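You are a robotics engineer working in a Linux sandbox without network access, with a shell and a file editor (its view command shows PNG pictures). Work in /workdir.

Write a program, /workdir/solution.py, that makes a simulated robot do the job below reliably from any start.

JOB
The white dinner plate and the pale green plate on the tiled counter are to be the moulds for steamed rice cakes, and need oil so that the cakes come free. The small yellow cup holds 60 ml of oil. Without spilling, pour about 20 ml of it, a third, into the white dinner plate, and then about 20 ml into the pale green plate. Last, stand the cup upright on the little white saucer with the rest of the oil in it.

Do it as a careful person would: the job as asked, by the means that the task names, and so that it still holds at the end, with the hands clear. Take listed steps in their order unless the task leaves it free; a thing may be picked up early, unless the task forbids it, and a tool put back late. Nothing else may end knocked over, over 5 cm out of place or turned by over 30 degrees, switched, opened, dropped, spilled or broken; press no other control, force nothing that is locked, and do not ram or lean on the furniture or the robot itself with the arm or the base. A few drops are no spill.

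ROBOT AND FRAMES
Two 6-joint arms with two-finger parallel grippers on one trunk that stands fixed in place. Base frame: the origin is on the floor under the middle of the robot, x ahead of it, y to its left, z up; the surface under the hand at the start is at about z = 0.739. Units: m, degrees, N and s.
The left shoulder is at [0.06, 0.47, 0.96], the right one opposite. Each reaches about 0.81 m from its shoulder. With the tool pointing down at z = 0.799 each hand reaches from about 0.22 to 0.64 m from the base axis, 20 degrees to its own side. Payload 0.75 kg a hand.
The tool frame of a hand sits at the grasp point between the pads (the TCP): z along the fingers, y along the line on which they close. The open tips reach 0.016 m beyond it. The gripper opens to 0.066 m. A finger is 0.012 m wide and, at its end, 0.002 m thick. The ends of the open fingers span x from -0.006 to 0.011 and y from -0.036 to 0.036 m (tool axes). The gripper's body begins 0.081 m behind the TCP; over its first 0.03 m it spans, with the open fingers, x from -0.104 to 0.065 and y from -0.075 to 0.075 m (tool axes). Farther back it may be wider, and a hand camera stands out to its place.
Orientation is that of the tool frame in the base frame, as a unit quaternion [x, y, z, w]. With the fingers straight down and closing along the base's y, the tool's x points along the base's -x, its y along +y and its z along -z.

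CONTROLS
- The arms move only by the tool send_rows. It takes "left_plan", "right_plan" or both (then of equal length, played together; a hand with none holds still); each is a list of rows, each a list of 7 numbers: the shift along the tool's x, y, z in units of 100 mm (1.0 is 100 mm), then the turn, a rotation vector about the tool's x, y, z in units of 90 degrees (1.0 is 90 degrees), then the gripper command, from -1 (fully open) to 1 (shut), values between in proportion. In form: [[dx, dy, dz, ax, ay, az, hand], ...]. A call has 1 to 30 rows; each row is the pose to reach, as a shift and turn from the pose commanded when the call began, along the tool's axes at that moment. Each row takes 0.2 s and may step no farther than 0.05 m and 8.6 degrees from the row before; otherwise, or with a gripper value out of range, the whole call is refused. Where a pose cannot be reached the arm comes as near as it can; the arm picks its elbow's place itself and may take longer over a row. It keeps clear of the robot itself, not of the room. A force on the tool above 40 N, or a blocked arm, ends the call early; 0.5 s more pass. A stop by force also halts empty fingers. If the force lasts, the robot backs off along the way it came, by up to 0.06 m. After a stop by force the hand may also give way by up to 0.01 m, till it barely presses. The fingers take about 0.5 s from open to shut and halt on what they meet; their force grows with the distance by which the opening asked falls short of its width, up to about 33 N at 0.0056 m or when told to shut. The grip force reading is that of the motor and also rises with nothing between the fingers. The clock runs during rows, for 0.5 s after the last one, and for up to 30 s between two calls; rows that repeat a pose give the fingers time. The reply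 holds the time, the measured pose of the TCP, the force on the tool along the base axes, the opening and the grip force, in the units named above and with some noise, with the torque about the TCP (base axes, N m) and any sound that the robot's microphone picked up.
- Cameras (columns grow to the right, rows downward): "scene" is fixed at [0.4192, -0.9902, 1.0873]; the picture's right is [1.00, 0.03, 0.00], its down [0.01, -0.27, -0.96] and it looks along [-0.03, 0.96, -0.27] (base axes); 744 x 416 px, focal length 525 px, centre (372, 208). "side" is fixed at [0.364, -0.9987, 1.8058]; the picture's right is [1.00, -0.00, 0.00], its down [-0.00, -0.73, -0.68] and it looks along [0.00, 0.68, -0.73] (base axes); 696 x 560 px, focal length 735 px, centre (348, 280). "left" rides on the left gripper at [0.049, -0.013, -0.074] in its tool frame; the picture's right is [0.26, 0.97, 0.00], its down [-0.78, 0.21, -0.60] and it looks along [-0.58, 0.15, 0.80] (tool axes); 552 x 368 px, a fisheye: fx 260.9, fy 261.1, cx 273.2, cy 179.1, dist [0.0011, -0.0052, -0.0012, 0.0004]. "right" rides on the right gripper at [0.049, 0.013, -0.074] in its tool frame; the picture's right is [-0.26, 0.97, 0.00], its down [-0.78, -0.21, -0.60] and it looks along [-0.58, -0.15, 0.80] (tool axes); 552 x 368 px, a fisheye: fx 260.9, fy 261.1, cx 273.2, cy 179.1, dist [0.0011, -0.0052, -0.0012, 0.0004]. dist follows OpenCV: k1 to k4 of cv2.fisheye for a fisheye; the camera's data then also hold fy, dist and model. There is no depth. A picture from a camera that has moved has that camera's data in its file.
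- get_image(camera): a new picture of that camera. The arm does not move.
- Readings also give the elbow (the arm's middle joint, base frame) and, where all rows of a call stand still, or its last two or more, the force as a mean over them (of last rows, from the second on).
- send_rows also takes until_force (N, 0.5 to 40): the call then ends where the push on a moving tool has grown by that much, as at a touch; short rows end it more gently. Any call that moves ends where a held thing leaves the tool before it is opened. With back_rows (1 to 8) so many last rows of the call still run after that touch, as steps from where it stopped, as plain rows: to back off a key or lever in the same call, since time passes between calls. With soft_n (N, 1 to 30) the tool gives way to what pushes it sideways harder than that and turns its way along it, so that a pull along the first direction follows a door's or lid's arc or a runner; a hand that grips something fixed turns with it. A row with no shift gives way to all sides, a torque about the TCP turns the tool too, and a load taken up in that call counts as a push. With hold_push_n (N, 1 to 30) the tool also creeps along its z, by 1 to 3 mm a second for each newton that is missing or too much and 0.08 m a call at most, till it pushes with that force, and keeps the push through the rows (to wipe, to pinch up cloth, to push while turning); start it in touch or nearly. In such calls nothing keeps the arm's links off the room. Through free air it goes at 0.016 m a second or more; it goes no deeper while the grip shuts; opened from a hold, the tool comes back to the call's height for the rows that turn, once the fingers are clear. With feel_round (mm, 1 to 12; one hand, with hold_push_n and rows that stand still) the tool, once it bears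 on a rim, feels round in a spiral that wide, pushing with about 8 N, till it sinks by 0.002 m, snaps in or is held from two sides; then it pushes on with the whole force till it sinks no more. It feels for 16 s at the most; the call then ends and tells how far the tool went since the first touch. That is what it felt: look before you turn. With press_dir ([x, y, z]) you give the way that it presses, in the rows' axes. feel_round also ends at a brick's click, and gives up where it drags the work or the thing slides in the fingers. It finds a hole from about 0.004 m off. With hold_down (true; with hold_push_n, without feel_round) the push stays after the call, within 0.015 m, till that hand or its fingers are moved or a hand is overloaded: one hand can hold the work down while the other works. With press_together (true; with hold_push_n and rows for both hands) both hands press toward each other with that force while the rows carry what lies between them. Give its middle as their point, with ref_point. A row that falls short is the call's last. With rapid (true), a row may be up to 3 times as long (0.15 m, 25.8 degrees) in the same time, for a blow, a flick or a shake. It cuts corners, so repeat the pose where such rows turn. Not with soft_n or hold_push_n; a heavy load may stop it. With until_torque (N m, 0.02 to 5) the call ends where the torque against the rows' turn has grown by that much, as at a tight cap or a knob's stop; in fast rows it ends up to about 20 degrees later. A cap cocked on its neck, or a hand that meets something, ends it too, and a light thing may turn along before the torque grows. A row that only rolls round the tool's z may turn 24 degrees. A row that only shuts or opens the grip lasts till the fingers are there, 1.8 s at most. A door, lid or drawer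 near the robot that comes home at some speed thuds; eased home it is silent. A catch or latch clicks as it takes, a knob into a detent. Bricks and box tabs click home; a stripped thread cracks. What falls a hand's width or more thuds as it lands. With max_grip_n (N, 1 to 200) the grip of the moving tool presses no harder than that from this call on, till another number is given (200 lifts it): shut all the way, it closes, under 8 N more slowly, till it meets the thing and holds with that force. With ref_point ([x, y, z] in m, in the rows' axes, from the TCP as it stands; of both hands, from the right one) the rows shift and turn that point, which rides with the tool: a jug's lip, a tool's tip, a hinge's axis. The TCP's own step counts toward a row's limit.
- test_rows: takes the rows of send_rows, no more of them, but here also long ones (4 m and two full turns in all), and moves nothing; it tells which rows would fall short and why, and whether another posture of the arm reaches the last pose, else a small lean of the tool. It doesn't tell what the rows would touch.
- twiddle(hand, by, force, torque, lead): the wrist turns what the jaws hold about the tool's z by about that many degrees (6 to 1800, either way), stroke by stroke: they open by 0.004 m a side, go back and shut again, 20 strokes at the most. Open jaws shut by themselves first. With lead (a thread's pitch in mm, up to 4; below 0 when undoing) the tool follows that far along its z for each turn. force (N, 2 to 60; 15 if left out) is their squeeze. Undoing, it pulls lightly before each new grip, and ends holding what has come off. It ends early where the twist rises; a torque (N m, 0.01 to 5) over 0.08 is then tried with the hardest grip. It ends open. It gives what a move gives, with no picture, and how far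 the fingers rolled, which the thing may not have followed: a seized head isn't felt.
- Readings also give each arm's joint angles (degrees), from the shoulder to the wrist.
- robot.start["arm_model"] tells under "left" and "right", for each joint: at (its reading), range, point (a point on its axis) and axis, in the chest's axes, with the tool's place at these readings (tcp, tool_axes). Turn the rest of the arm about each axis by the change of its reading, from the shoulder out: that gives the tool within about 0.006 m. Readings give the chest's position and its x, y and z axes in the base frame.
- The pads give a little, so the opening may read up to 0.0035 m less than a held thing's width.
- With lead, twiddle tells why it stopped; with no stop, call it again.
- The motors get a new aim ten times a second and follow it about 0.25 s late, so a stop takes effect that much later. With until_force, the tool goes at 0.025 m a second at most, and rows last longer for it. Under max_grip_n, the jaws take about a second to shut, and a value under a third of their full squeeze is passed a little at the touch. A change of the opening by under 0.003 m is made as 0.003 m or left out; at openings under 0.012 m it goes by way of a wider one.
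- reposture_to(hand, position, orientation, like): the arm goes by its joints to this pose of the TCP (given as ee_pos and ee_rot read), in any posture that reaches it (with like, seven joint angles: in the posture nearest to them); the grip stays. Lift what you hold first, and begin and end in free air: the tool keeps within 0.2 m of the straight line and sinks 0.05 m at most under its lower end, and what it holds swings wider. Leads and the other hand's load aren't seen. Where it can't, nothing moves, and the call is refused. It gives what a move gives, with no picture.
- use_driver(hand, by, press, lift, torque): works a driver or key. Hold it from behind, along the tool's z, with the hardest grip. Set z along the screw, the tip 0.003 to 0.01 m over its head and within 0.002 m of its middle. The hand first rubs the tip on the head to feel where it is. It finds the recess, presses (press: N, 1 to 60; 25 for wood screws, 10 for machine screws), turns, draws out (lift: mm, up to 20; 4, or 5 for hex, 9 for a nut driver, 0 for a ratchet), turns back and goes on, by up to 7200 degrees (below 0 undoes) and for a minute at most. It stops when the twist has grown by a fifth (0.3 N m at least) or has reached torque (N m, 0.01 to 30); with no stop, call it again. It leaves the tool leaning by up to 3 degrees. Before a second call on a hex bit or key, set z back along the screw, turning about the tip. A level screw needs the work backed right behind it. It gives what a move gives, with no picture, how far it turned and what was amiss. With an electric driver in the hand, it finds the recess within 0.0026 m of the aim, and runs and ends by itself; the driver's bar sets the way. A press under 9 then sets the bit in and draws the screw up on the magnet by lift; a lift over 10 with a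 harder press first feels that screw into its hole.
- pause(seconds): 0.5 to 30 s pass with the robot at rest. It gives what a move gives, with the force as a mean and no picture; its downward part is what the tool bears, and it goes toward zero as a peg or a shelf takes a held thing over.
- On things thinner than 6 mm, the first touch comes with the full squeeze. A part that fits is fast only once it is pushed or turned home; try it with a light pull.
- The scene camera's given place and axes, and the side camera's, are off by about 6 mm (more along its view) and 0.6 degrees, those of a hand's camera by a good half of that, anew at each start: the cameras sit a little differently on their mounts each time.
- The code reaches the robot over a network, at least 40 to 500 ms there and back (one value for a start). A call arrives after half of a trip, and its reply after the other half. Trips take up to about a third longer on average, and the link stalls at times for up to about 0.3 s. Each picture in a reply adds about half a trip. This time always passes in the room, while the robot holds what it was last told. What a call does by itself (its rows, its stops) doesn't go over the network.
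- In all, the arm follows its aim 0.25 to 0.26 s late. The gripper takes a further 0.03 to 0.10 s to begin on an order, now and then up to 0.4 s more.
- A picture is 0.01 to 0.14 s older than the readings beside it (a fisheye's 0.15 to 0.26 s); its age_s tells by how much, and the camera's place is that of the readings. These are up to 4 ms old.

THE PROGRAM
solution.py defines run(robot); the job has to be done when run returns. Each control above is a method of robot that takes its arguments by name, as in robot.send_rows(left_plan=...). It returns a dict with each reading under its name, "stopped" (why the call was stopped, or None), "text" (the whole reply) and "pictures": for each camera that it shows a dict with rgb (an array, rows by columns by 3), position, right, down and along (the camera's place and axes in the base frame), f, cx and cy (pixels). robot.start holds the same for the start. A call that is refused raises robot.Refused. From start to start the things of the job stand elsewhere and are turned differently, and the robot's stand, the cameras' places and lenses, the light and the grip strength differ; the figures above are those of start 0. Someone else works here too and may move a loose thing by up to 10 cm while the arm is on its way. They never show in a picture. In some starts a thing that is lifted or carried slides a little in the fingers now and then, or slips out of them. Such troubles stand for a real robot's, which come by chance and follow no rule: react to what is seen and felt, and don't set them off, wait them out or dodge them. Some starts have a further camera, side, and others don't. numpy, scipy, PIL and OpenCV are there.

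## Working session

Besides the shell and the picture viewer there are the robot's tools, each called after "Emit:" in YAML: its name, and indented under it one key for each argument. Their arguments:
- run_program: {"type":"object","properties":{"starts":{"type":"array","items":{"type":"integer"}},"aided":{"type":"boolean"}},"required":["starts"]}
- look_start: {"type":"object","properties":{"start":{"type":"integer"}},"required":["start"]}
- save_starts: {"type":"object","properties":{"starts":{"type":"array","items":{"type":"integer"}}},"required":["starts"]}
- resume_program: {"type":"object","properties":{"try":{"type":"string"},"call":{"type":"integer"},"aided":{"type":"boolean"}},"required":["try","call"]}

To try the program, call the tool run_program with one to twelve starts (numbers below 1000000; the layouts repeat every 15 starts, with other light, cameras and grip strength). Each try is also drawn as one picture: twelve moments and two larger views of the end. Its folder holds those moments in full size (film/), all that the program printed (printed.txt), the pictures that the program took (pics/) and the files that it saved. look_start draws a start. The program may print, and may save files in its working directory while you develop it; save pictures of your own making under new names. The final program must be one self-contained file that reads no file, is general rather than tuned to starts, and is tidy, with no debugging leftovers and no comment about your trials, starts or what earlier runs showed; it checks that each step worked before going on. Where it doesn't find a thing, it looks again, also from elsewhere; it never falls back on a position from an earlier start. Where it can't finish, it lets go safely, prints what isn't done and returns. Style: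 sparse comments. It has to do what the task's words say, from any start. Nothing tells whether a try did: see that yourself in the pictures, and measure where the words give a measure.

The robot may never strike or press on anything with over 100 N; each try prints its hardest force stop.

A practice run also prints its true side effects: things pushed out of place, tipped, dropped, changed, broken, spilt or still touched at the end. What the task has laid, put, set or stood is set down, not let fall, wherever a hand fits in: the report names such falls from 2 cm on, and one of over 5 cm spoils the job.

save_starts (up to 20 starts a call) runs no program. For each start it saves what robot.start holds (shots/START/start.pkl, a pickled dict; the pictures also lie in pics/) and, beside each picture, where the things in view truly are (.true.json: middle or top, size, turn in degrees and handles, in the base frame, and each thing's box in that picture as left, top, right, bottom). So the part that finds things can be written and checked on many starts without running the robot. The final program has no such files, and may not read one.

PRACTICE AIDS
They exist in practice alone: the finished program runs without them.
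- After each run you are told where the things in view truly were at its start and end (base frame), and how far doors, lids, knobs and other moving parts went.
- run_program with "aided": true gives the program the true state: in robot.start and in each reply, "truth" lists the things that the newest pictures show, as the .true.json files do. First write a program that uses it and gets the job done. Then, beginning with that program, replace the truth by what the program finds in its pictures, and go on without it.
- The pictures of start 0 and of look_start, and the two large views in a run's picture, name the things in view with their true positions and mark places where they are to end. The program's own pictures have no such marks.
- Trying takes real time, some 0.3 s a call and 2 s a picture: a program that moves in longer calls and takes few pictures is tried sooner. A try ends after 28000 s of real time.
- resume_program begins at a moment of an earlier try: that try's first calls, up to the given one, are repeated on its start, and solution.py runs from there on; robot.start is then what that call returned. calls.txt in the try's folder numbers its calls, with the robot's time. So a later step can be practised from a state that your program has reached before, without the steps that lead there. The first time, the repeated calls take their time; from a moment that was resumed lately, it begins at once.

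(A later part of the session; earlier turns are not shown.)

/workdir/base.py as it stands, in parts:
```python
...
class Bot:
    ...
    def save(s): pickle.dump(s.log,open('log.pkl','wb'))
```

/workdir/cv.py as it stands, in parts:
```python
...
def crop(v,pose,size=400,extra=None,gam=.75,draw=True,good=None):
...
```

Emit:
run_program:
  starts: [147,148,149,150,151,152,153,154,155,156,157,158]

```text
start 147: the program ran to its end; ended at 259 s after 170 calls; force stops 0; side effects: none; picture: runs/039_start147/film.png
truly, at the start (base frame, m): small cup middle [0.4, 0.028, 0.767], turned -143.0 degrees; dinner plate middle [0.416, -0.242, 0.749], turned 159.0 degrees; cake plate middle [0.381, 0.209, 0.75], turned -4.0 degrees; dipping saucer middle [0.573, -0.042, 0.75], turned -2.0 degrees; bag of garlic middle [0.689, 0.372, 1.16], turned -90.0 degrees; plastic colander middle [0.666, 0.27, 0.774], turned -90.0 degrees
truly, at the end (base frame, m): small cup middle [0.583, -0.04, 0.776], turned -12.0 degrees; dinner plate middle [0.416, -0.242, 0.749], turned 159.0 degrees; cake plate middle [0.381, 0.209, 0.75], turned -4.0 degrees; dipping saucer middle [0.572, -0.042, 0.75], turned -3.0 degrees; bag of garlic middle [0.689, 0.372, 1.16], turned -90.0 degrees; rice bowl middle [0.562, 0.525, 0.765], turned -60.0 degrees; kitchen tap spout middle [0.686, -0.56, 0.976], turned to 0.0 degrees (shut -45.0, open 25.0); plastic colander middle [0.666, 0.27, 0.774], turned -90.0 degrees; kitchen tap lever middle [0.679, -0.527, 0.788], turned to 0.0 degrees (shut 0.0, open 50.0); dish rag middle [0.692, -0.271, 0.763], its own corners [[0.717, -0.183, 0.742], [0.711, -0.319, 0.742], [0.732, -0.331, 0.844], [0.581, -0.2, 0.743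]], 43% lying open; round serving tray middle [0.77, -0.477, 0.99], turned -90.0 degrees; glass pot lid middle [0.695, 0.578, 0.843], turned -90.0 degrees
truly, parts that move: kitchen tap spout turns from -45 (shut) to 25 (open) degrees: 0 at the start, 0 to 0 on the way, 0 at the end; kitchen tap lever turns from 0 (shut) to 50 (open) degrees: 0 at the start, 0 to 0 on the way, 0 at the end

start 148: the program ran to its end; ended at 265 s after 170 calls; force stops 0; side effects: none; picture: runs/039_start148/film.png
truly, at the start (base frame, m): small cup middle [0.428, -0.005, 0.767], turned -25.0 degrees; dinner plate middle [0.46, -0.185, 0.749], turned 93.0 degrees; cake plate middle [0.395, 0.187, 0.75], turned 86.0 degrees; dipping saucer middle [0.581, 0.078, 0.75], turned -17.0 degrees; bag of garlic middle [0.689, 0.372, 1.16], turned -90.0 degrees; plastic colander middle [0.666, 0.27, 0.774], turned -90.0 degrees; hand towel middle [0.766, 0.185, 1.158], its own corners [[0.751, 0.249, 1.059], [0.764, 0.117, 1.107], [0.775, 0.128, 1.069], [0.785, 0.245, 1.107]], 17% lying open; steel dipper middle [0.752, -0.088, 1.262], turned 0.0 degrees
truly, at the end (base frame, m): small cup middle [0.585, 0.066, 0.776], turned -80.0 degrees; dinner plate middle [0.46, -0.185, 0.749], turned 93.0 degrees; cake plate middle [0.395, 0.187, 0.75], turned 86.0 degrees; dipping saucer middle [0.583, 0.075, 0.75], turned -19.0 degrees; bag of garlic middle [0.689, 0.372, 1.16], turned -90.0 degrees; rice bowl middle [0.562, 0.525, 0.765], turned -60.0 degrees; kitchen tap spout middle [0.686, -0.56, 0.976], turned to 0.0 degrees (shut -45.0, open 25.0); plastic colander middle [0.666, 0.27, 0.774], turned -90.0 degrees; round serving tray middle [0.77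, -0.477, 0.99], turned -90.0 degrees; kitchen tap lever middle [0.679, -0.527, 0.788], turned to 0.0 degrees (shut 0.0, open 50.0); dish rag middle [0.692, -0.272, 0.763], its own corners [[0.717, -0.183, 0.742], [0.711, -0.319, 0.742], [0.731, -0.332, 0.844], [0.581, -0.2, 0.743]], 43% lying open; glass pot lid middle [0.695, 0.578, 0.843], turned -90.0 degrees; hand towel middle [0.766, 0.185, 1.158], its own corners [[0.751, 0.249, 1.059], [0.764, 0.117, 1.107], [0.775, 0.128, 1.069], [0.785, 0.245, 1.107]], 17% lying open
truly, parts that move: kitchen tap spout turns from -45 (shut) to 25 (open) degrees: 0 at the start, 0 to 0 on the way, 0 at the end; kitchen tap lever turns from 0 (shut) to 50 (open) degrees: 0 at the start, 0 to 0 on the way, 0 at the end

start 149: the program ran to its end; ended at 385 s after 199 calls; force stops 0; side effects: none; picture: runs/039_start149/film.png
truly, at the start (base frame, m): small cup middle [0.438, 0.083, 0.767], turned 69.0 degrees; dinner plate middle [0.445, -0.232, 0.749], turned 31.0 degrees; cake plate middle [0.422, 0.25, 0.75], turned 92.0 degrees; dipping saucer middle [0.54, 0.054, 0.75], turned 8.0 degrees; bag of garlic middle [0.689, 0.372, 1.16], turned -90.0 degrees; plastic colander middle [0.666, 0.27, 0.774], turned -90.0 degrees; hand towel middle [0.766, 0.185, 1.158], its own corners [[0.751, 0.249, 1.059], [0.764, 0.117, 1.107], [0.775, 0.128, 1.069], [0.785, 0.245, 1.107]], 17% lying open; steel dipper middle [0.752, -0.088, 1.262], turned 0.0 degrees; rice bowl middle [0.562, 0.525, 0.765], turned -60.0 degrees
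truly, at the end (base frame, m): small cup middle [0.553, 0.054, 0.775], turned 12.0 degrees; dinner plate middle [0.445, -0.232, 0.749], turned 31.0 degrees; cake plate middle [0.422, 0.25, 0.75], turned 92.0 degrees; dipping saucer middle [0.543, 0.053, 0.75], turned 9.0 degrees; bag of garlic middle [0.689, 0.372, 1.16], turned -90.0 degrees; rice bowl middle [0.562, 0.525, 0.765], turned -60.0 degrees; kitchen tap spout middle [0.686, -0.56, 0.976], turned to 0.0 degrees (shut -45.0, open 25.0); plastic colander middle [0.666, 0.27, 0.774], turned -90.0 degrees; round serving tray middle [0.77, -0.477, 0.99], turned -90.0 degrees; kitchen tap lever middle [0.679, -0.527, 0.788], turned to 0.0 degrees (shut 0.0, open 50.0); dish rag middle [0.692, -0.272, 0.763], its own corners [[0.717, -0.183, 0.742], [0.711, -0.319, 0.742], [0.731, -0.332, 0.844], [0.581, -0.2, 0.743]], 43% lying open; glass pot lid middle [0.695, 0.578, 0.843], turned -90.0 degrees; hand towel middle [0.766, 0.185, 1.158], its own corners [[0.751, 0.249, 1.059], [0.764, 0.117, 1.107], [0.775, 0.128, 1.069], [0.785, 0.245, 1.107]], 17% lying open
truly, parts that move: kitchen tap spout turns from -45 (shut) to 25 (open) degrees: 0 at the start, 0 to 0 on the way, 0 at the end; kitchen tap lever turns from 0 (shut) to 50 (open) degrees: 0 at the start, 0 to 0 on the way, 0 at the end

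start 150: the program ran to its end; ended at 314 s after 200 calls; force stops 0; side effects: none; picture: runs/039_start150/film.png
truly, at the start (base frame, m): small cup middle [0.337, -0.14, 0.767], turned 101.0 degrees; dinner plate middle [0.422, -0.357, 0.749], turned 127.0 degrees; cake plate middle [0.422, 0.204, 0.75], turned -81.0 degrees; dipping saucer middle [0.608, -0.127, 0.75], turned -36.0 degrees; plastic colander middle [0.666, 0.17, 0.774], turned -90.0 degrees; bag of garlic middle [0.689, 0.272, 1.16], turned -90.0 degrees; steel dipper middle [0.752, -0.188, 1.262], turned 0.0 degrees
truly, at the end (base frame, m): small cup middle [0.618, -0.128, 0.776], turned -21.0 degrees; dinner plate middle [0.422, -0.357, 0.749], turned 127.0 degrees; cake plate middle [0.422, 0.204, 0.75], turned -81.0 degrees; dipping saucer middle [0.61, -0.127, 0.75], turned -35.0 degrees; rice bowl middle [0.562, 0.425, 0.765], turned -60.0 degrees; bag of garlic middle [0.689, 0.272, 1.16], turned -90.0 degrees; infrared hob dial middle [0.41, 0.649, 0.769], turned to 0.0 degrees (shut 0.0, open 180.0); seasoning tub middle [0.62, 0.395, 1.331], turned -90.0 degrees; glass pot lid middle [0.695, 0.478, 0.843], turned -90.0 degrees; dish rag middle [0.692, -0.372, 0.763], its own corners [[0.717, -0.283, 0.742], [0.711, -0.419, 0.742], [0.731, -0.432, 0.844], [0.581, -0.3, 0.743]], 43% lying open; small steel pot middle [0.695, 0.478, 0.78], turned -55.0 degrees; plastic colander middle [0.666, 0.17, 0.774], turned -90.0 degrees; kitchen tap spout middle [0.686, -0.66, 0.976], turned to 0.0 degrees (shut -45.0, open 25.0); hand towel middle [0.762, -0.281, 1.187], its own corners [[0.739, -0.235, 1.139], [0.756, -0.346, 1.051], [0.766, -0.278, 1.367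], [0.781, -0.236, 1.13]], 19% lying open
truly, parts that move: kitchen tap spout turns from -45 (shut) to 25 (open) degrees: 0 at the start, 0 to 0 on the way, 0 at the end; infrared hob dial turns from 0 (shut) to 180 (open) degrees: 0 at the start, 0 to 0 on the way, 0 at the end; kitchen tap lever turns from 0 (shut) to 50 (open) degrees: 0 at the start, 0 to 0 on the way, 0 at the end

start 151: the program ran to its end; ended at 357 s after 205 calls; force stops 0; side effects: none; picture: runs/039_start151/film.png
truly, at the start (base frame, m): small cup middle [0.367, -0.011, 0.767], turned 139.0 degrees; dinner plate middle [0.442, -0.218, 0.749], turned 14.0 degrees; cake plate middle [0.423, 0.245, 0.75], turned -64.0 degrees; dipping saucer middle [0.507, 0.002, 0.75], turned -48.0 degrees
truly, at the end (base frame, m): small cup middle [0.519, 0.004, 0.776], turned -12.0 degrees; dinner plate middle [0.442, -0.218, 0.749], turned 14.0 degrees; cake plate middle [0.423, 0.245, 0.75], turned -64.0 degrees; dipping saucer middle [0.509, 0.003, 0.75], turned -50.0 degrees; bag of garlic middle [0.689, 0.372, 1.16], turned -90.0 degrees; rice bowl middle [0.562, 0.525, 0.765], turned -60.0 degrees; kitchen tap spout middle [0.686, -0.56, 0.976], turned to 0.0 degrees (shut -45.0, open 25.0); plastic colander middle [0.666, 0.27, 0.774], turned -90.0 degrees; round serving tray middle [0.77, -0.477, 0.99], turned -90.0 degrees; kitchen tap lever middle [0.679, -0.527, 0.788], turned to 0.0 degrees (shut 0.0, open 50.0); dish rag middle [0.692, -0.272, 0.763], its own corners [[0.717, -0.183, 0.742], [0.711, -0.319, 0.742], [0.731, -0.332, 0.844], [0.581, -0.2, 0.743]], 43% lying open; glass pot lid middle [0.695, 0.578, 0.843], turned -90.0 degrees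; hand towel middle [0.766, 0.185, 1.158], its own corners [[0.751, 0.249, 1.059], [0.764, 0.117, 1.107], [0.775, 0.128, 1.069], [0.785, 0.245, 1.107]], 17% lying open
truly, parts that move: kitchen tap spout turns from -45 (shut) to 25 (open) degrees: 0 at the start, 0 to 0 on the way, 0 at the end; kitchen tap lever turns from 0 (shut) to 50 (open) degrees: 0 at the start, 0 to 0 on the way, 0 at the end

start 152: the program ran to its end; ended at 334 s after 198 calls; force stops 0; side effects: none; picture: runs/039_start152/film.png
truly, at the start (base frame, m): small cup middle [0.353, 0.077, 0.767], turned 161.0 degrees; dinner plate middle [0.409, -0.139, 0.749], turned -173.0 degrees; cake plate middle [0.393, 0.28, 0.75], turned -117.0 degrees; dipping saucer middle [0.613, 0.052, 0.75], turned 10.0 degrees; bag of garlic middle [0.689, 0.422, 1.16], turned -90.0 degrees; plastic colander middle [0.666, 0.32, 0.774], turned -90.0 degrees; hand towel middle [0.766, 0.235, 1.158], its own corners [[0.751, 0.299, 1.059], [0.764, 0.167, 1.107], [0.775, 0.178, 1.069], [0.785, 0.295, 1.107]], 17% lying open; steel dipper middle [0.752, -0.038, 1.262], turned 0.0 degrees; rice bowl middle [0.562, 0.575, 0.765], turned -60.0 degrees
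truly, at the end (base frame, m): small cup middle [0.617, 0.042, 0.775], turned -86.0 degrees; dinner plate middle [0.409, -0.139, 0.749], turned -173.0 degrees; cake plate middle [0.393, 0.28, 0.75], turned -117.0 degrees; dipping saucer middle [0.614, 0.051, 0.75], turned 10.0 degrees; bag of garlic middle [0.689, 0.422, 1.16], turned -90.0 degrees; kitchen tap spout middle [0.686, -0.51, 0.976], turned to 0.0 degrees (shut -45.0, open 25.0); plastic colander middle [0.666, 0.32, 0.774], turned -90.0 degrees; rice bowl middle [0.562, 0.575, 0.765], turned -60.0 degrees; kitchen tap lever middle [0.679, -0.477, 0.788], turned to 0.0 degrees (shut 0.0, open 50.0); round serving tray middle [0.77, -0.427, 0.99], turned -90.0 degrees; hand towel middle [0.766, 0.235, 1.158], its own corners [[0.751, 0.299, 1.059], [0.764, 0.167, 1.107], [0.775, 0.178, 1.069], [0.785, 0.295, 1.107]], 17% lying open; dish rag middle [0.692, -0.222, 0.763], its own corners [[0.717, -0.133, 0.742], [0.711, -0.269, 0.742], [0.732, -0.282, 0.844], [0.581, -0.15, 0.743]], 43% lying open
truly, parts that move: kitchen tap spout turns from -45 (shut) to 25 (open) degrees: 0 at the start, 0 to 0 on the way, 0 at the end; kitchen tap lever turns from 0 (shut) to 50 (open) degrees: 0 at the start, 0 to 0 on the way, 0 at the end

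start 153: the program ran to its end; ended at 336 s after 212 calls; force stops 0; side effects: none; picture: runs/039_start153/film.png
truly, at the start (base frame, m): small cup middle [0.398, 0.016, 0.767], turned -11.0 degrees; dinner plate middle [0.448, -0.342, 0.749], turned 66.0 degrees; cake plate middle [0.451, 0.213, 0.75], turned 9.0 degrees; dipping saucer middle [0.621, -0.14, 0.75], turned -78.0 degrees; steel dipper middle [0.752, -0.188, 1.262], turned 0.0 degrees; hand towel middle [0.762, -0.281, 1.187], its own corners [[0.739, -0.235, 1.139], [0.756, -0.346, 1.051], [0.766, -0.278, 1.367], [0.782, -0.236, 1.13]], 19% lying open; plastic colander middle [0.666, 0.17, 0.774], turned -90.0 degrees; bag of garlic middle [0.689, 0.272, 1.16], turned -90.0 degrees
truly, at the end (base frame, m): small cup middle [0.632, -0.144, 0.775], turned -25.0 degrees; dinner plate middle [0.448, -0.342, 0.749], turned 66.0 degrees; cake plate middle [0.451, 0.213, 0.75], turned 9.0 degrees; dipping saucer middle [0.624, -0.141, 0.75], turned -74.0 degrees; rice bowl middle [0.562, 0.425, 0.765], turned -60.0 degrees; bag of garlic middle [0.689, 0.272, 1.16], turned -90.0 degrees; infrared hob dial middle [0.41, 0.649, 0.769], turned to 0.0 degrees (shut 0.0, open 180.0); seasoning tub middle [0.62, 0.395, 1.331], turned -90.0 degrees; glass pot lid middle [0.695, 0.478, 0.843], turned -90.0 degrees; dish rag middle [0.692, -0.371, 0.763], its own corners [[0.717, -0.283, 0.742], [0.711, -0.419, 0.742], [0.732, -0.431, 0.844], [0.581, -0.3, 0.743]], 43% lying open; small steel pot middle [0.695, 0.478, 0.78], turned -55.0 degrees; tub lid middle [0.62, 0.395, 1.371], turned -90.0 degrees; plastic colander middle [0.666, 0.17, 0.774], turned -90.0 degrees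; kitchen tap spout middle [0.686, -0.66, 0.976], turned to 0.0 degrees (shut -45.0, open 25.0); hand towel middle [0.762, -0.281, 1.187], its own corners [[0.739, -0.235, 1.139], [0.756, -0.346, 1.051], [0.766, -0.278, 1.367], [0.782, -0.236, 1.13]], 19% lying open; steel dipper middle [0.752, -0.188, 1.262], turned 0.0 degrees
truly, parts that move: kitchen tap spout turns from -45 (shut) to 25 (open) degrees: 0 at the start, 0 to 0 on the way, 0 at the end; infrared hob dial turns from 0 (shut) to 180 (open) degrees: 0 at the start, 0 to 0 on the way, 0 at the end; kitchen tap lever turns from 0 (shut) to 50 (open) degrees: 0 at the start, 0 to 0 on the way, 0 at the end

start 154: the program ran to its end; ended at 338 s after 196 calls; force stops 0; side effects: none; picture: runs/039_start154/film.png
truly, at the start (base frame, m): small cup middle [0.368, 0.082, 0.767], turned 162.0 degrees; dinner plate middle [0.408, -0.206, 0.749], turned -171.0 degrees; cake plate middle [0.418, 0.266, 0.75], turned 27.0 degrees; dipping saucer middle [0.515, 0.011, 0.75], turned 16.0 degrees
truly, at the end (base frame, m): small cup middle [0.527, 0.012, 0.775], turned 13.0 degrees; dinner plate middle [0.408, -0.206, 0.749], turned -171.0 degrees; cake plate middle [0.418, 0.266, 0.75], turned 27.0 degrees; dipping saucer middle [0.518, 0.01, 0.75], turned 14.0 degrees; bag of garlic middle [0.689, 0.372, 1.16], turned -90.0 degrees; rice bowl middle [0.562, 0.525, 0.765], turned -60.0 degrees; kitchen tap spout middle [0.686, -0.56, 0.976], turned to 0.0 degrees (shut -45.0, open 25.0); plastic colander middle [0.666, 0.27, 0.774], turned -90.0 degrees; round serving tray middle [0.77, -0.477, 0.99], turned -90.0 degrees; kitchen tap lever middle [0.679, -0.527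, 0.788], turned to 0.0 degrees (shut 0.0, open 50.0); dish rag middle [0.692, -0.272, 0.763], its own corners [[0.717, -0.183, 0.742], [0.711, -0.319, 0.742], [0.731, -0.332, 0.844], [0.581, -0.2, 0.743]], 43% lying open; glass pot lid middle [0.695, 0.578, 0.843], turned -90.0 degrees; hand towel middle [0.766, 0.185, 1.158], its own corners [[0.751, 0.249, 1.059], [0.764, 0.117, 1.107], [0.775, 0.128, 1.069], [0.785, 0.245, 1.107]], 17% lying open
truly, parts that move: kitchen tap spout turns from -45 (shut) to 25 (open) degrees: 0 at the start, 0 to 0 on the way, 0 at the end; kitchen tap lever turns from 0 (shut) to 50 (open) degrees: 0 at the start, 0 to 0 on the way, 0 at the end

start 155: the program ran to its end; ended at 268 s after 173 calls; force stops 0; side effects: none; picture: runs/039_start155/film.png
truly, at the start (base frame, m): small cup middle [0.365, 0.067, 0.767], turned 130.0 degrees; dinner plate middle [0.399, -0.181, 0.749], turned -173.0 degrees; cake plate middle [0.403, 0.278, 0.75], turned -52.0 degrees; dipping saucer middle [0.522, 0.066, 0.75], turned -73.0 degrees
truly, at the end (base frame, m): small cup middle [0.535, 0.066, 0.776], turned 11.0 degrees; dinner plate middle [0.399, -0.181, 0.749], turned -173.0 degrees; cake plate middle [0.403, 0.278, 0.75], turned -52.0 degrees; dipping saucer middle [0.526, 0.065, 0.75], turned -73.0 degrees; bag of garlic middle [0.689, 0.422, 1.16], turned -90.0 degrees; kitchen tap spout middle [0.686, -0.51, 0.976], turned to 0.0 degrees (shut -45.0, open 25.0); plastic colander middle [0.666, 0.32, 0.774], turned -90.0 degrees; rice bowl middle [0.562, 0.575, 0.765], turned -60.0 degrees; kitchen tap lever middle [0.679, -0.477, 0.788], turned to 0.0 degrees (shut 0.0, open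 50.0); round serving tray middle [0.77, -0.427, 0.99], turned -90.0 degrees; seasoning tub middle [0.62, 0.545, 1.331], turned -90.0 degrees; hand towel middle [0.766, 0.235, 1.158], its own corners [[0.751, 0.299, 1.059], [0.764, 0.167, 1.107], [0.775, 0.178, 1.069], [0.785, 0.295, 1.107]], 17% lying open; dish rag middle [0.692, -0.222, 0.763], its own corners [[0.717, -0.133, 0.742], [0.711, -0.269, 0.742], [0.732, -0.282, 0.844], [0.581, -0.15, 0.743]], 43% lying open
truly, parts that move: kitchen tap spout turns from -45 (shut) to 25 (open) degrees: 0 at the start, 0 to 0 on the way, 0 at the end; kitchen tap lever turns from 0 (shut) to 50 (open) degrees: 0 at the start, 0 to 0 on the way, 0 at the end

start 156: the program ran to its end; ended at 397 s after 222 calls; force stops 0; side effects: none; picture: runs/039_start156/film.png
truly, at the start (base frame, m): small cup middle [0.534, 0.099, 0.767], turned 161.0 degrees; dinner plate middle [0.488, -0.203, 0.749], turned 131.0 degrees; cake plate middle [0.41, 0.287, 0.75], turned 84.0 degrees; dipping saucer middle [0.666, 0.119, 0.75], turned 168.0 degrees
truly, at the end (base frame, m): small cup middle [0.675, 0.109, 0.776], turned -66.0 degrees; dinner plate middle [0.488, -0.203, 0.749], turned 131.0 degrees; cake plate middle [0.41, 0.287, 0.75], turned 84.0 degrees; dipping saucer middle [0.669, 0.116, 0.75], turned 170.0 degrees; bag of garlic middle [0.739, 0.422, 1.16], turned -90.0 degrees; kitchen tap spout middle [0.736, -0.51, 0.976], turned to 0.0 degrees (shut -45.0, open 25.0); rice bowl middle [0.612, 0.575, 0.765], turned -60.0 degrees; plastic colander middle [0.716, 0.32, 0.774], turned -90.0 degrees; kitchen tap lever middle [0.729, -0.477, 0.788], turned to 0.0 degrees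 (shut 0.0, open 50.0); round serving tray middle [0.82, -0.427, 0.99], turned -90.0 degrees
truly, parts that move: kitchen tap spout turns from -45 (shut) to 25 (open) degrees: 0 at the start, 0 to 0 on the way, 0 at the end; kitchen tap lever turns from 0 (shut) to 50 (open) degrees: 0 at the start, 0 to 0 on the way, 0 at the end

start 157: the program ran to its end; ended at 281 s after 167 calls; force stops 0; side effects: none; picture: runs/039_start157/film.png
truly, at the start (base frame, m): small cup middle [0.418, -0.025, 0.767], turned 64.0 degrees; dinner plate middle [0.436, -0.226, 0.749], turned 153.0 degrees; cake plate middle [0.435, 0.277, 0.75], turned -160.0 degrees; dipping saucer middle [0.538, 0.0, 0.75], turned -36.0 degrees
truly, at the end (base frame, m): small cup middle [0.553, -0.001, 0.775], turned 6.0 degrees; dinner plate middle [0.436, -0.226, 0.749], turned 153.0 degrees; cake plate middle [0.435, 0.277, 0.75], turned -160.0 degrees; dipping saucer middle [0.543, -0.002, 0.75], turned -39.0 degrees; bag of garlic middle [0.689, 0.372, 1.16], turned -90.0 degrees; rice bowl middle [0.562, 0.525, 0.765], turned -60.0 degrees; kitchen tap spout middle [0.686, -0.56, 0.976], turned to 0.0 degrees (shut -45.0, open 25.0); plastic colander middle [0.666, 0.27, 0.774], turned -90.0 degrees; seasoning tub middle [0.62, 0.495, 1.331], turned -90.0 degrees; round serving tray middle [0.77, -0.477, 0.99], turned -90.0 degrees; kitchen tap lever middle [0.679, -0.527, 0.788], turned to 0.0 degrees (shut 0.0, open 50.0); dish rag middle [0.692, -0.271, 0.763], its own corners [[0.717, -0.183, 0.742], [0.711, -0.319, 0.742], [0.732, -0.331, 0.844], [0.581, -0.2, 0.743]], 43% lying open; glass pot lid middle [0.695, 0.578, 0.843], turned -90.0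 degrees
truly, parts that move: kitchen tap spout turns from -45 (shut) to 25 (open) degrees: 0 at the start, 0 to 0 on the way, 0 at the end; kitchen tap lever turns from 0 (shut) to 50 (open) degrees: 0 at the start, 0 to 0 on the way, 0 at the end; infrared hob dial turns from 0 (shut) to 180 (open) degrees: 0 at the start, 0 to 0 on the way, 0 at the end

start 158: the program ran to its end; ended at 290 s after 163 calls; force stops 0; side effects: none; picture: runs/039_start158/film.png
truly, at the start (base frame, m): small cup middle [0.409, -0.042, 0.767], turned 118.0 degrees; dinner plate middle [0.423, -0.271, 0.749], turned 59.0 degrees; cake plate middle [0.367, 0.127, 0.75], turned 82.0 degrees; dipping saucer middle [0.58, -0.016, 0.75], turned -153.0 degrees; dish rag middle [0.692, -0.272, 0.763], its own corners [[0.717, -0.183, 0.742], [0.711, -0.319, 0.742], [0.731, -0.332, 0.844], [0.581, -0.2, 0.743]], 43% lying open; steel dipper middle [0.752, -0.088, 1.262], turned 0.0 degrees; hand towel middle [0.762, -0.181, 1.187], its own corners [[0.739, -0.135, 1.139], [0.756, -0.246, 1.051], [0.766, -0.178, 1.367], [0.782, -0.136, 1.13]], 19% lying open; bag of garlic middle [0.689, 0.372, 1.16], turned -90.0 degrees; plastic colander middle [0.666, 0.27, 0.774], turned -90.0 degrees
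truly, at the end (base frame, m): small cup middle [0.591, -0.019, 0.775], turned -16.0 degrees; dinner plate middle [0.423, -0.271, 0.749], turned 59.0 degrees; cake plate middle [0.367, 0.127, 0.75], turned 82.0 degrees; dipping saucer middle [0.582, -0.015, 0.75], turned -153.0 degrees; bag of garlic middle [0.689, 0.372, 1.16], turned -90.0 degrees; rice bowl middle [0.562, 0.525, 0.765], turned -60.0 degrees; kitchen tap spout middle [0.686, -0.56, 0.976], turned to 0.0 degrees (shut -45.0, open 25.0); plastic colander middle [0.666, 0.27, 0.774], turned -90.0 degrees; kitchen tap lever middle [0.679, -0.527, 0.788], turned to 0.0 degrees (shut 0.0, open 50.0); round serving tray middle [0.77, -0.477, 0.99], turned -90.0 degrees; dish rag middle [0.692, -0.272, 0.763], its own corners [[0.717, -0.183, 0.742], [0.711, -0.319, 0.742], [0.731, -0.332, 0.844], [0.581, -0.2, 0.743]], 43% lying open; glass pot lid middle [0.695, 0.578, 0.843], turned -90.0 degrees; hand towel middle [0.766, 0.185, 1.158], its own corners [[0.751, 0.249, 1.059], [0.764, 0.117, 1.107], [0.775, 0.128, 1.069], [0.785, 0.245, 1.107]], 17% lying open
truly, parts that move: kitchen tap spout turns from -45 (shut) to 25 (open) degrees: 0 at the start, 0 to 0 on the way, 0 at the end; kitchen tap lever turns from 0 (shut) to 50 (open) degrees: 0 at the start, 0 to 0 on the way, 0 at the end
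```

```bash
cd /workdir && cat runs/039_start*/printed.txt | head; cat gauge_run.py; time python3 gauge_run.py 039
```

```text
"""Re-gauge the oil from a try's saved hand pictures: python3 gauge_run.py 019"""
import sys, glob, json, os
from multiprocessing import Pool
from PIL import Image
exec("\n".join(open(f).read() for f in sorted(glob.glob('/workdir/src/*.py'))))
cv2.setNumThreads(1)
def pic(f):
    d = json.load(open(f[:-4] + '.json')); d['rgb'] = np.array(Image.open(f).convert('RGB')); return d
def one(d):
    gain = {s: View(pic(f'{d}/pics/000_{s}.png')).gain for s in ('left', 'right')}
    out = []
    for f in sorted(glob.glob(d + '/pics/*.png')):
        n, side = os.path.basename(f)[:-4].split('_')
        if side not in gain or n == '000': continue
        v = View(pic(f), gain[side]); s = 1 if side == 'left' else -1
        if v.position[2] > .95: continue
        u, _, vt = np.linalg.svd(np.array([[.26 * s, .97, 0], [-.78, .21 * s, -.6], [-.58, .15 * s, .8]]).T)
        axes = v.axes @ (u @ vt).T; position = v.position - axes @ [.049, -.013 * s, -.074]
        lean = np.arctan2(-(UP @ axes)[0], -(UP @ axes)[2])
        if abs(lean) > 24 * DEG: continue
        h = hold_at(lean)
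        cup = track_cup(v, [(position + axes @ m, axes @ a) for m, a in (slipped(h, k * DEG, 0) for k in (0, -5, 5))], .012)
        if not is_cup(cup): continue
        R = swing(cup['axis'], UP); v.axes = R @ v.axes; v.position = cup['middle'] + R @ (v.position - cup['middle'])
        depth = oil_depth(v, (cup['middle'], UP))
        out.append(f"{side[0]}{oil_under(depth):.0f}" if depth else '-')
    return d.split('_')[-1] + ' ' + ' '.join(out)
if __name__ == '__main__':
    with Pool(4) as p:
        for l in p.imap(one, sorted(glob.glob(f'/workdir/runs/{sys.argv[1]}_*'))): print(l)
start147 r59 r58 r59 r59 r59 r59 r59 r59 r59 r58 r39 r39 r39 r39 r39 r39 l39 l39 l39 l39 l39 l39 l39 l39 l20 l20 l20 l21 l21 l21 l21
start148 r59 r59 r59 r59 r58 r58 r58 r59 r59 r59 r59 r39 r39 r40 r40 r40 r40 r41 l40 l40 l40 l40 l40 l40 l40 l40 l22 l22 l22 l20 l20 l20 l20 l20 l20
start149 l59 l60 l58 r60 r60 r60 r60 r59 r59 r59 r60 r59 r59 r39 r39 r39 r40 r39 r40 l40 l39 l39 l39 l39 l40 l39 l40 l39 l19 l20 l20 l21 l21 l22 - - - - - -
start150 r59 r59 r59 r59 r58 r58 r59 r58 r59 r57 r58 r39 r39 r40 r39 r39 r38 l39 l39 l39 l39 l40 l40 l40 l40 l39 l20 l20 l21 l21 l21 l21 l21
start151 r59 r59 r59 r59 r59 r59 r59 r59 r59 r58 r58 r38 r38 r39 r39 r39 r39 r39 l39 l39 l39 l38 l40 l39 l39 l38 l38 l39 l38 l39 l40 l39 l38 l39 l39 l39 l19 l19 l20 l20 l20 l20 l21 - - -
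start152 l57 l59 l58 l58 r59 r58 r59 r59 r59 r59 r59 r58 r59 r59 r59 r40 r40 r40 r40 r40 r40 r40 l40 l40 l40 l40 l40 l40 l40 l40 l40 l21 l21 l21 l22 l22 l22
start153 r59 r59 r59 r59 r58 r59 r58 r58 r58 r59 r59 r39 r39 r40 r41 r41 r41 l39 l39 l39 l39 l40 l39 l40 l40 l20 l20 l20 l20 l19 l19
start154 l59 l58 l60 r59 r58 r60 r60 r58 r59 r58 r58 r58 r58 r39 r40 r40 r40 r40 r40 r39 l40 l40 l40 l40 l40 l40 l40 l41 l40 l21 l21 l22 l22 l22 l21
start155 r59 r59 r58 r59 r59 r59 r59 r59 r59 r59 r59 r59 r40 r40 r40 r40 r40 r40 l40 l40 l40 l40 l40 l40 l40 l40 l22 l22 l22 l22 l22 l22 l22 l22 l22 l22 l22 l22
start156 l59 l59 l59 r60 r60 r60 r59 r59 r59 r59 r58 r58 r59 r58 r39 r39 r39 r39 r39 r40 l40 l40 l40 l40 l40 l40 l40 l40 l22 l22 l22 l19 l19 l19 l19 l19 l20
start157 r59 r59 r59 r59 r59 r59 r58 r58 r59 r59 r38 r38 r39 r39 r39 r39 r40 l40 l39 l39 l39 l40 l40 l40 l40 l21 l21 l21 l21 l21 l21 l21
start158 r59 r59 r59 r59 r59 r59 r59 r59 r59 r59 r38 r38 r37 r37 r38 r37 l39 l39 l39 l39 l39 l39 l39 l39 l18 l18 l17 l17 l16 -
real	0m55.651s
user	1m42.725s
sys	0m6.062s
```

View /workdir/runs/039_start149/film.png

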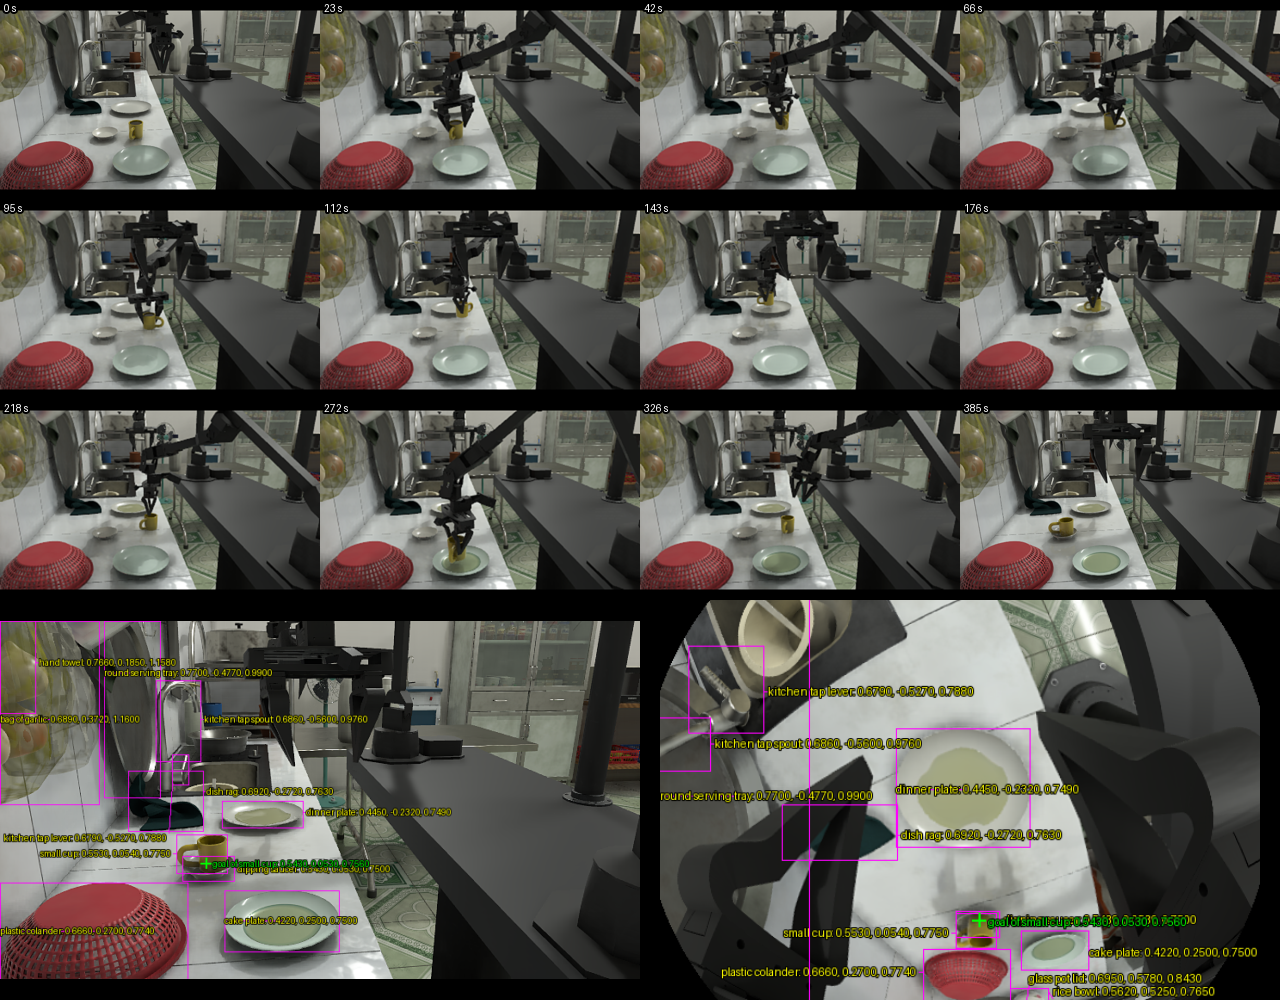

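```bash
cd /workdir && python3 - <<'E'
from PIL import Image, ImageDraw
import glob
ds=sorted(glob.glob('runs/039_start*'))
W,H=480,270
m=Image.new('RGB',(W*3,H*4))
for i,d in enumerate(ds):
    fs=sorted(glob.glob(d+'/film/*'))
    if i==0: print([f.split('/')[-1] for f in fs])
    im=Image.open(d+'/film.png').convert('RGB').crop((960,410,1280,590)).resize((W,H),Image.LANCZOS)
    ImageDraw.Draw(im).text((400,4),d[-3:],fill='yellow')
    m.paste(im,(W*(i%3),H*(i//3)))
m.save('v/ends039.png')
E
head -c 1500 runs/039_start153/calls.txt
```

```text
['00_0s.png', '01_19s.png', '02_36s.png', '03_53s.png', '04_72s.png', '05_92s.png', '06_110s.png', '07_134s.png', '08_161s.png', '09_197s.png', '10_231s.png', '11_259s.png']
1 5.7 s send_rows
2 9.2 s send_rows
3 9.3 s get_image
4 10.5 s get_image
5 14.7 s send_rows
6 14.8 s get_image
7 16.5 s send_rows
8 16.6 s get_image
9 19.0 s send_rows
10 20.6 s pause
11 20.8 s get_image
12 22.9 s send_rows
13 24.8 s send_rows
14 27.2 s send_rows
15 28.5 s send_rows
16 30.4 s send_rows
17 30.5 s get_image
18 31.0 s get_image
19 31.6 s get_image
20 33.5 s send_rows
21 35.0 s send_rows
22 36.5 s send_rows
23 37.9 s send_rows
24 39.4 s send_rows
25 40.8 s send_rows
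26 42.5 s send_rows
27 43.9 s send_rows
28 45.4 s send_rows
29 46.9 s send_rows
30 48.3 s send_rows
31 49.8 s send_rows
32 51.2 s send_rows
33 52.7 s send_rows
34 54.1 s send_rows
35 55.6 s send_rows
36 57.0 s send_rows
37 58.5 s send_rows
38 58.6 s get_image
39 60.3 s send_rows
40 60.5 s get_image
41 62.2 s send_rows
42 62.4 s get_image
43 64.1 s send_rows
44 64.2 s get_image
45 65.9 s send_rows
46 66.0 s get_image
47 67.7 s send_rows
48 67.9 s get_image
49 69.6 s send_rows
50 71.0 s send_rows
51 72.5 s send_rows
52 73.9 s send_rows
53 75.4 s send_rows
54 77.0 s send_rows
55 77.3 s get_image
56 79.0 s send_rows
57 84.1 s send_rows
58 87.7 s pause
59 90.6 s send_rows
60 99.2 s pause
61 99.4 s get_image
62 99.9 s get_image
63 100.5 s get_image
64 103.1 s send_rows
65 104.7 s send_rows
66 106.5 s send_rows
67 106.6 s get_image
68 108.5 s send_rows
69 108.6 s get_image
70 110.5 s send_rows
71 110.7 s get_image
72 112.5 s send_rows
73 114.4 s send_rows
74 116.0 s send_rows
75 117.7 s send_rows
76 119.3 s 
```

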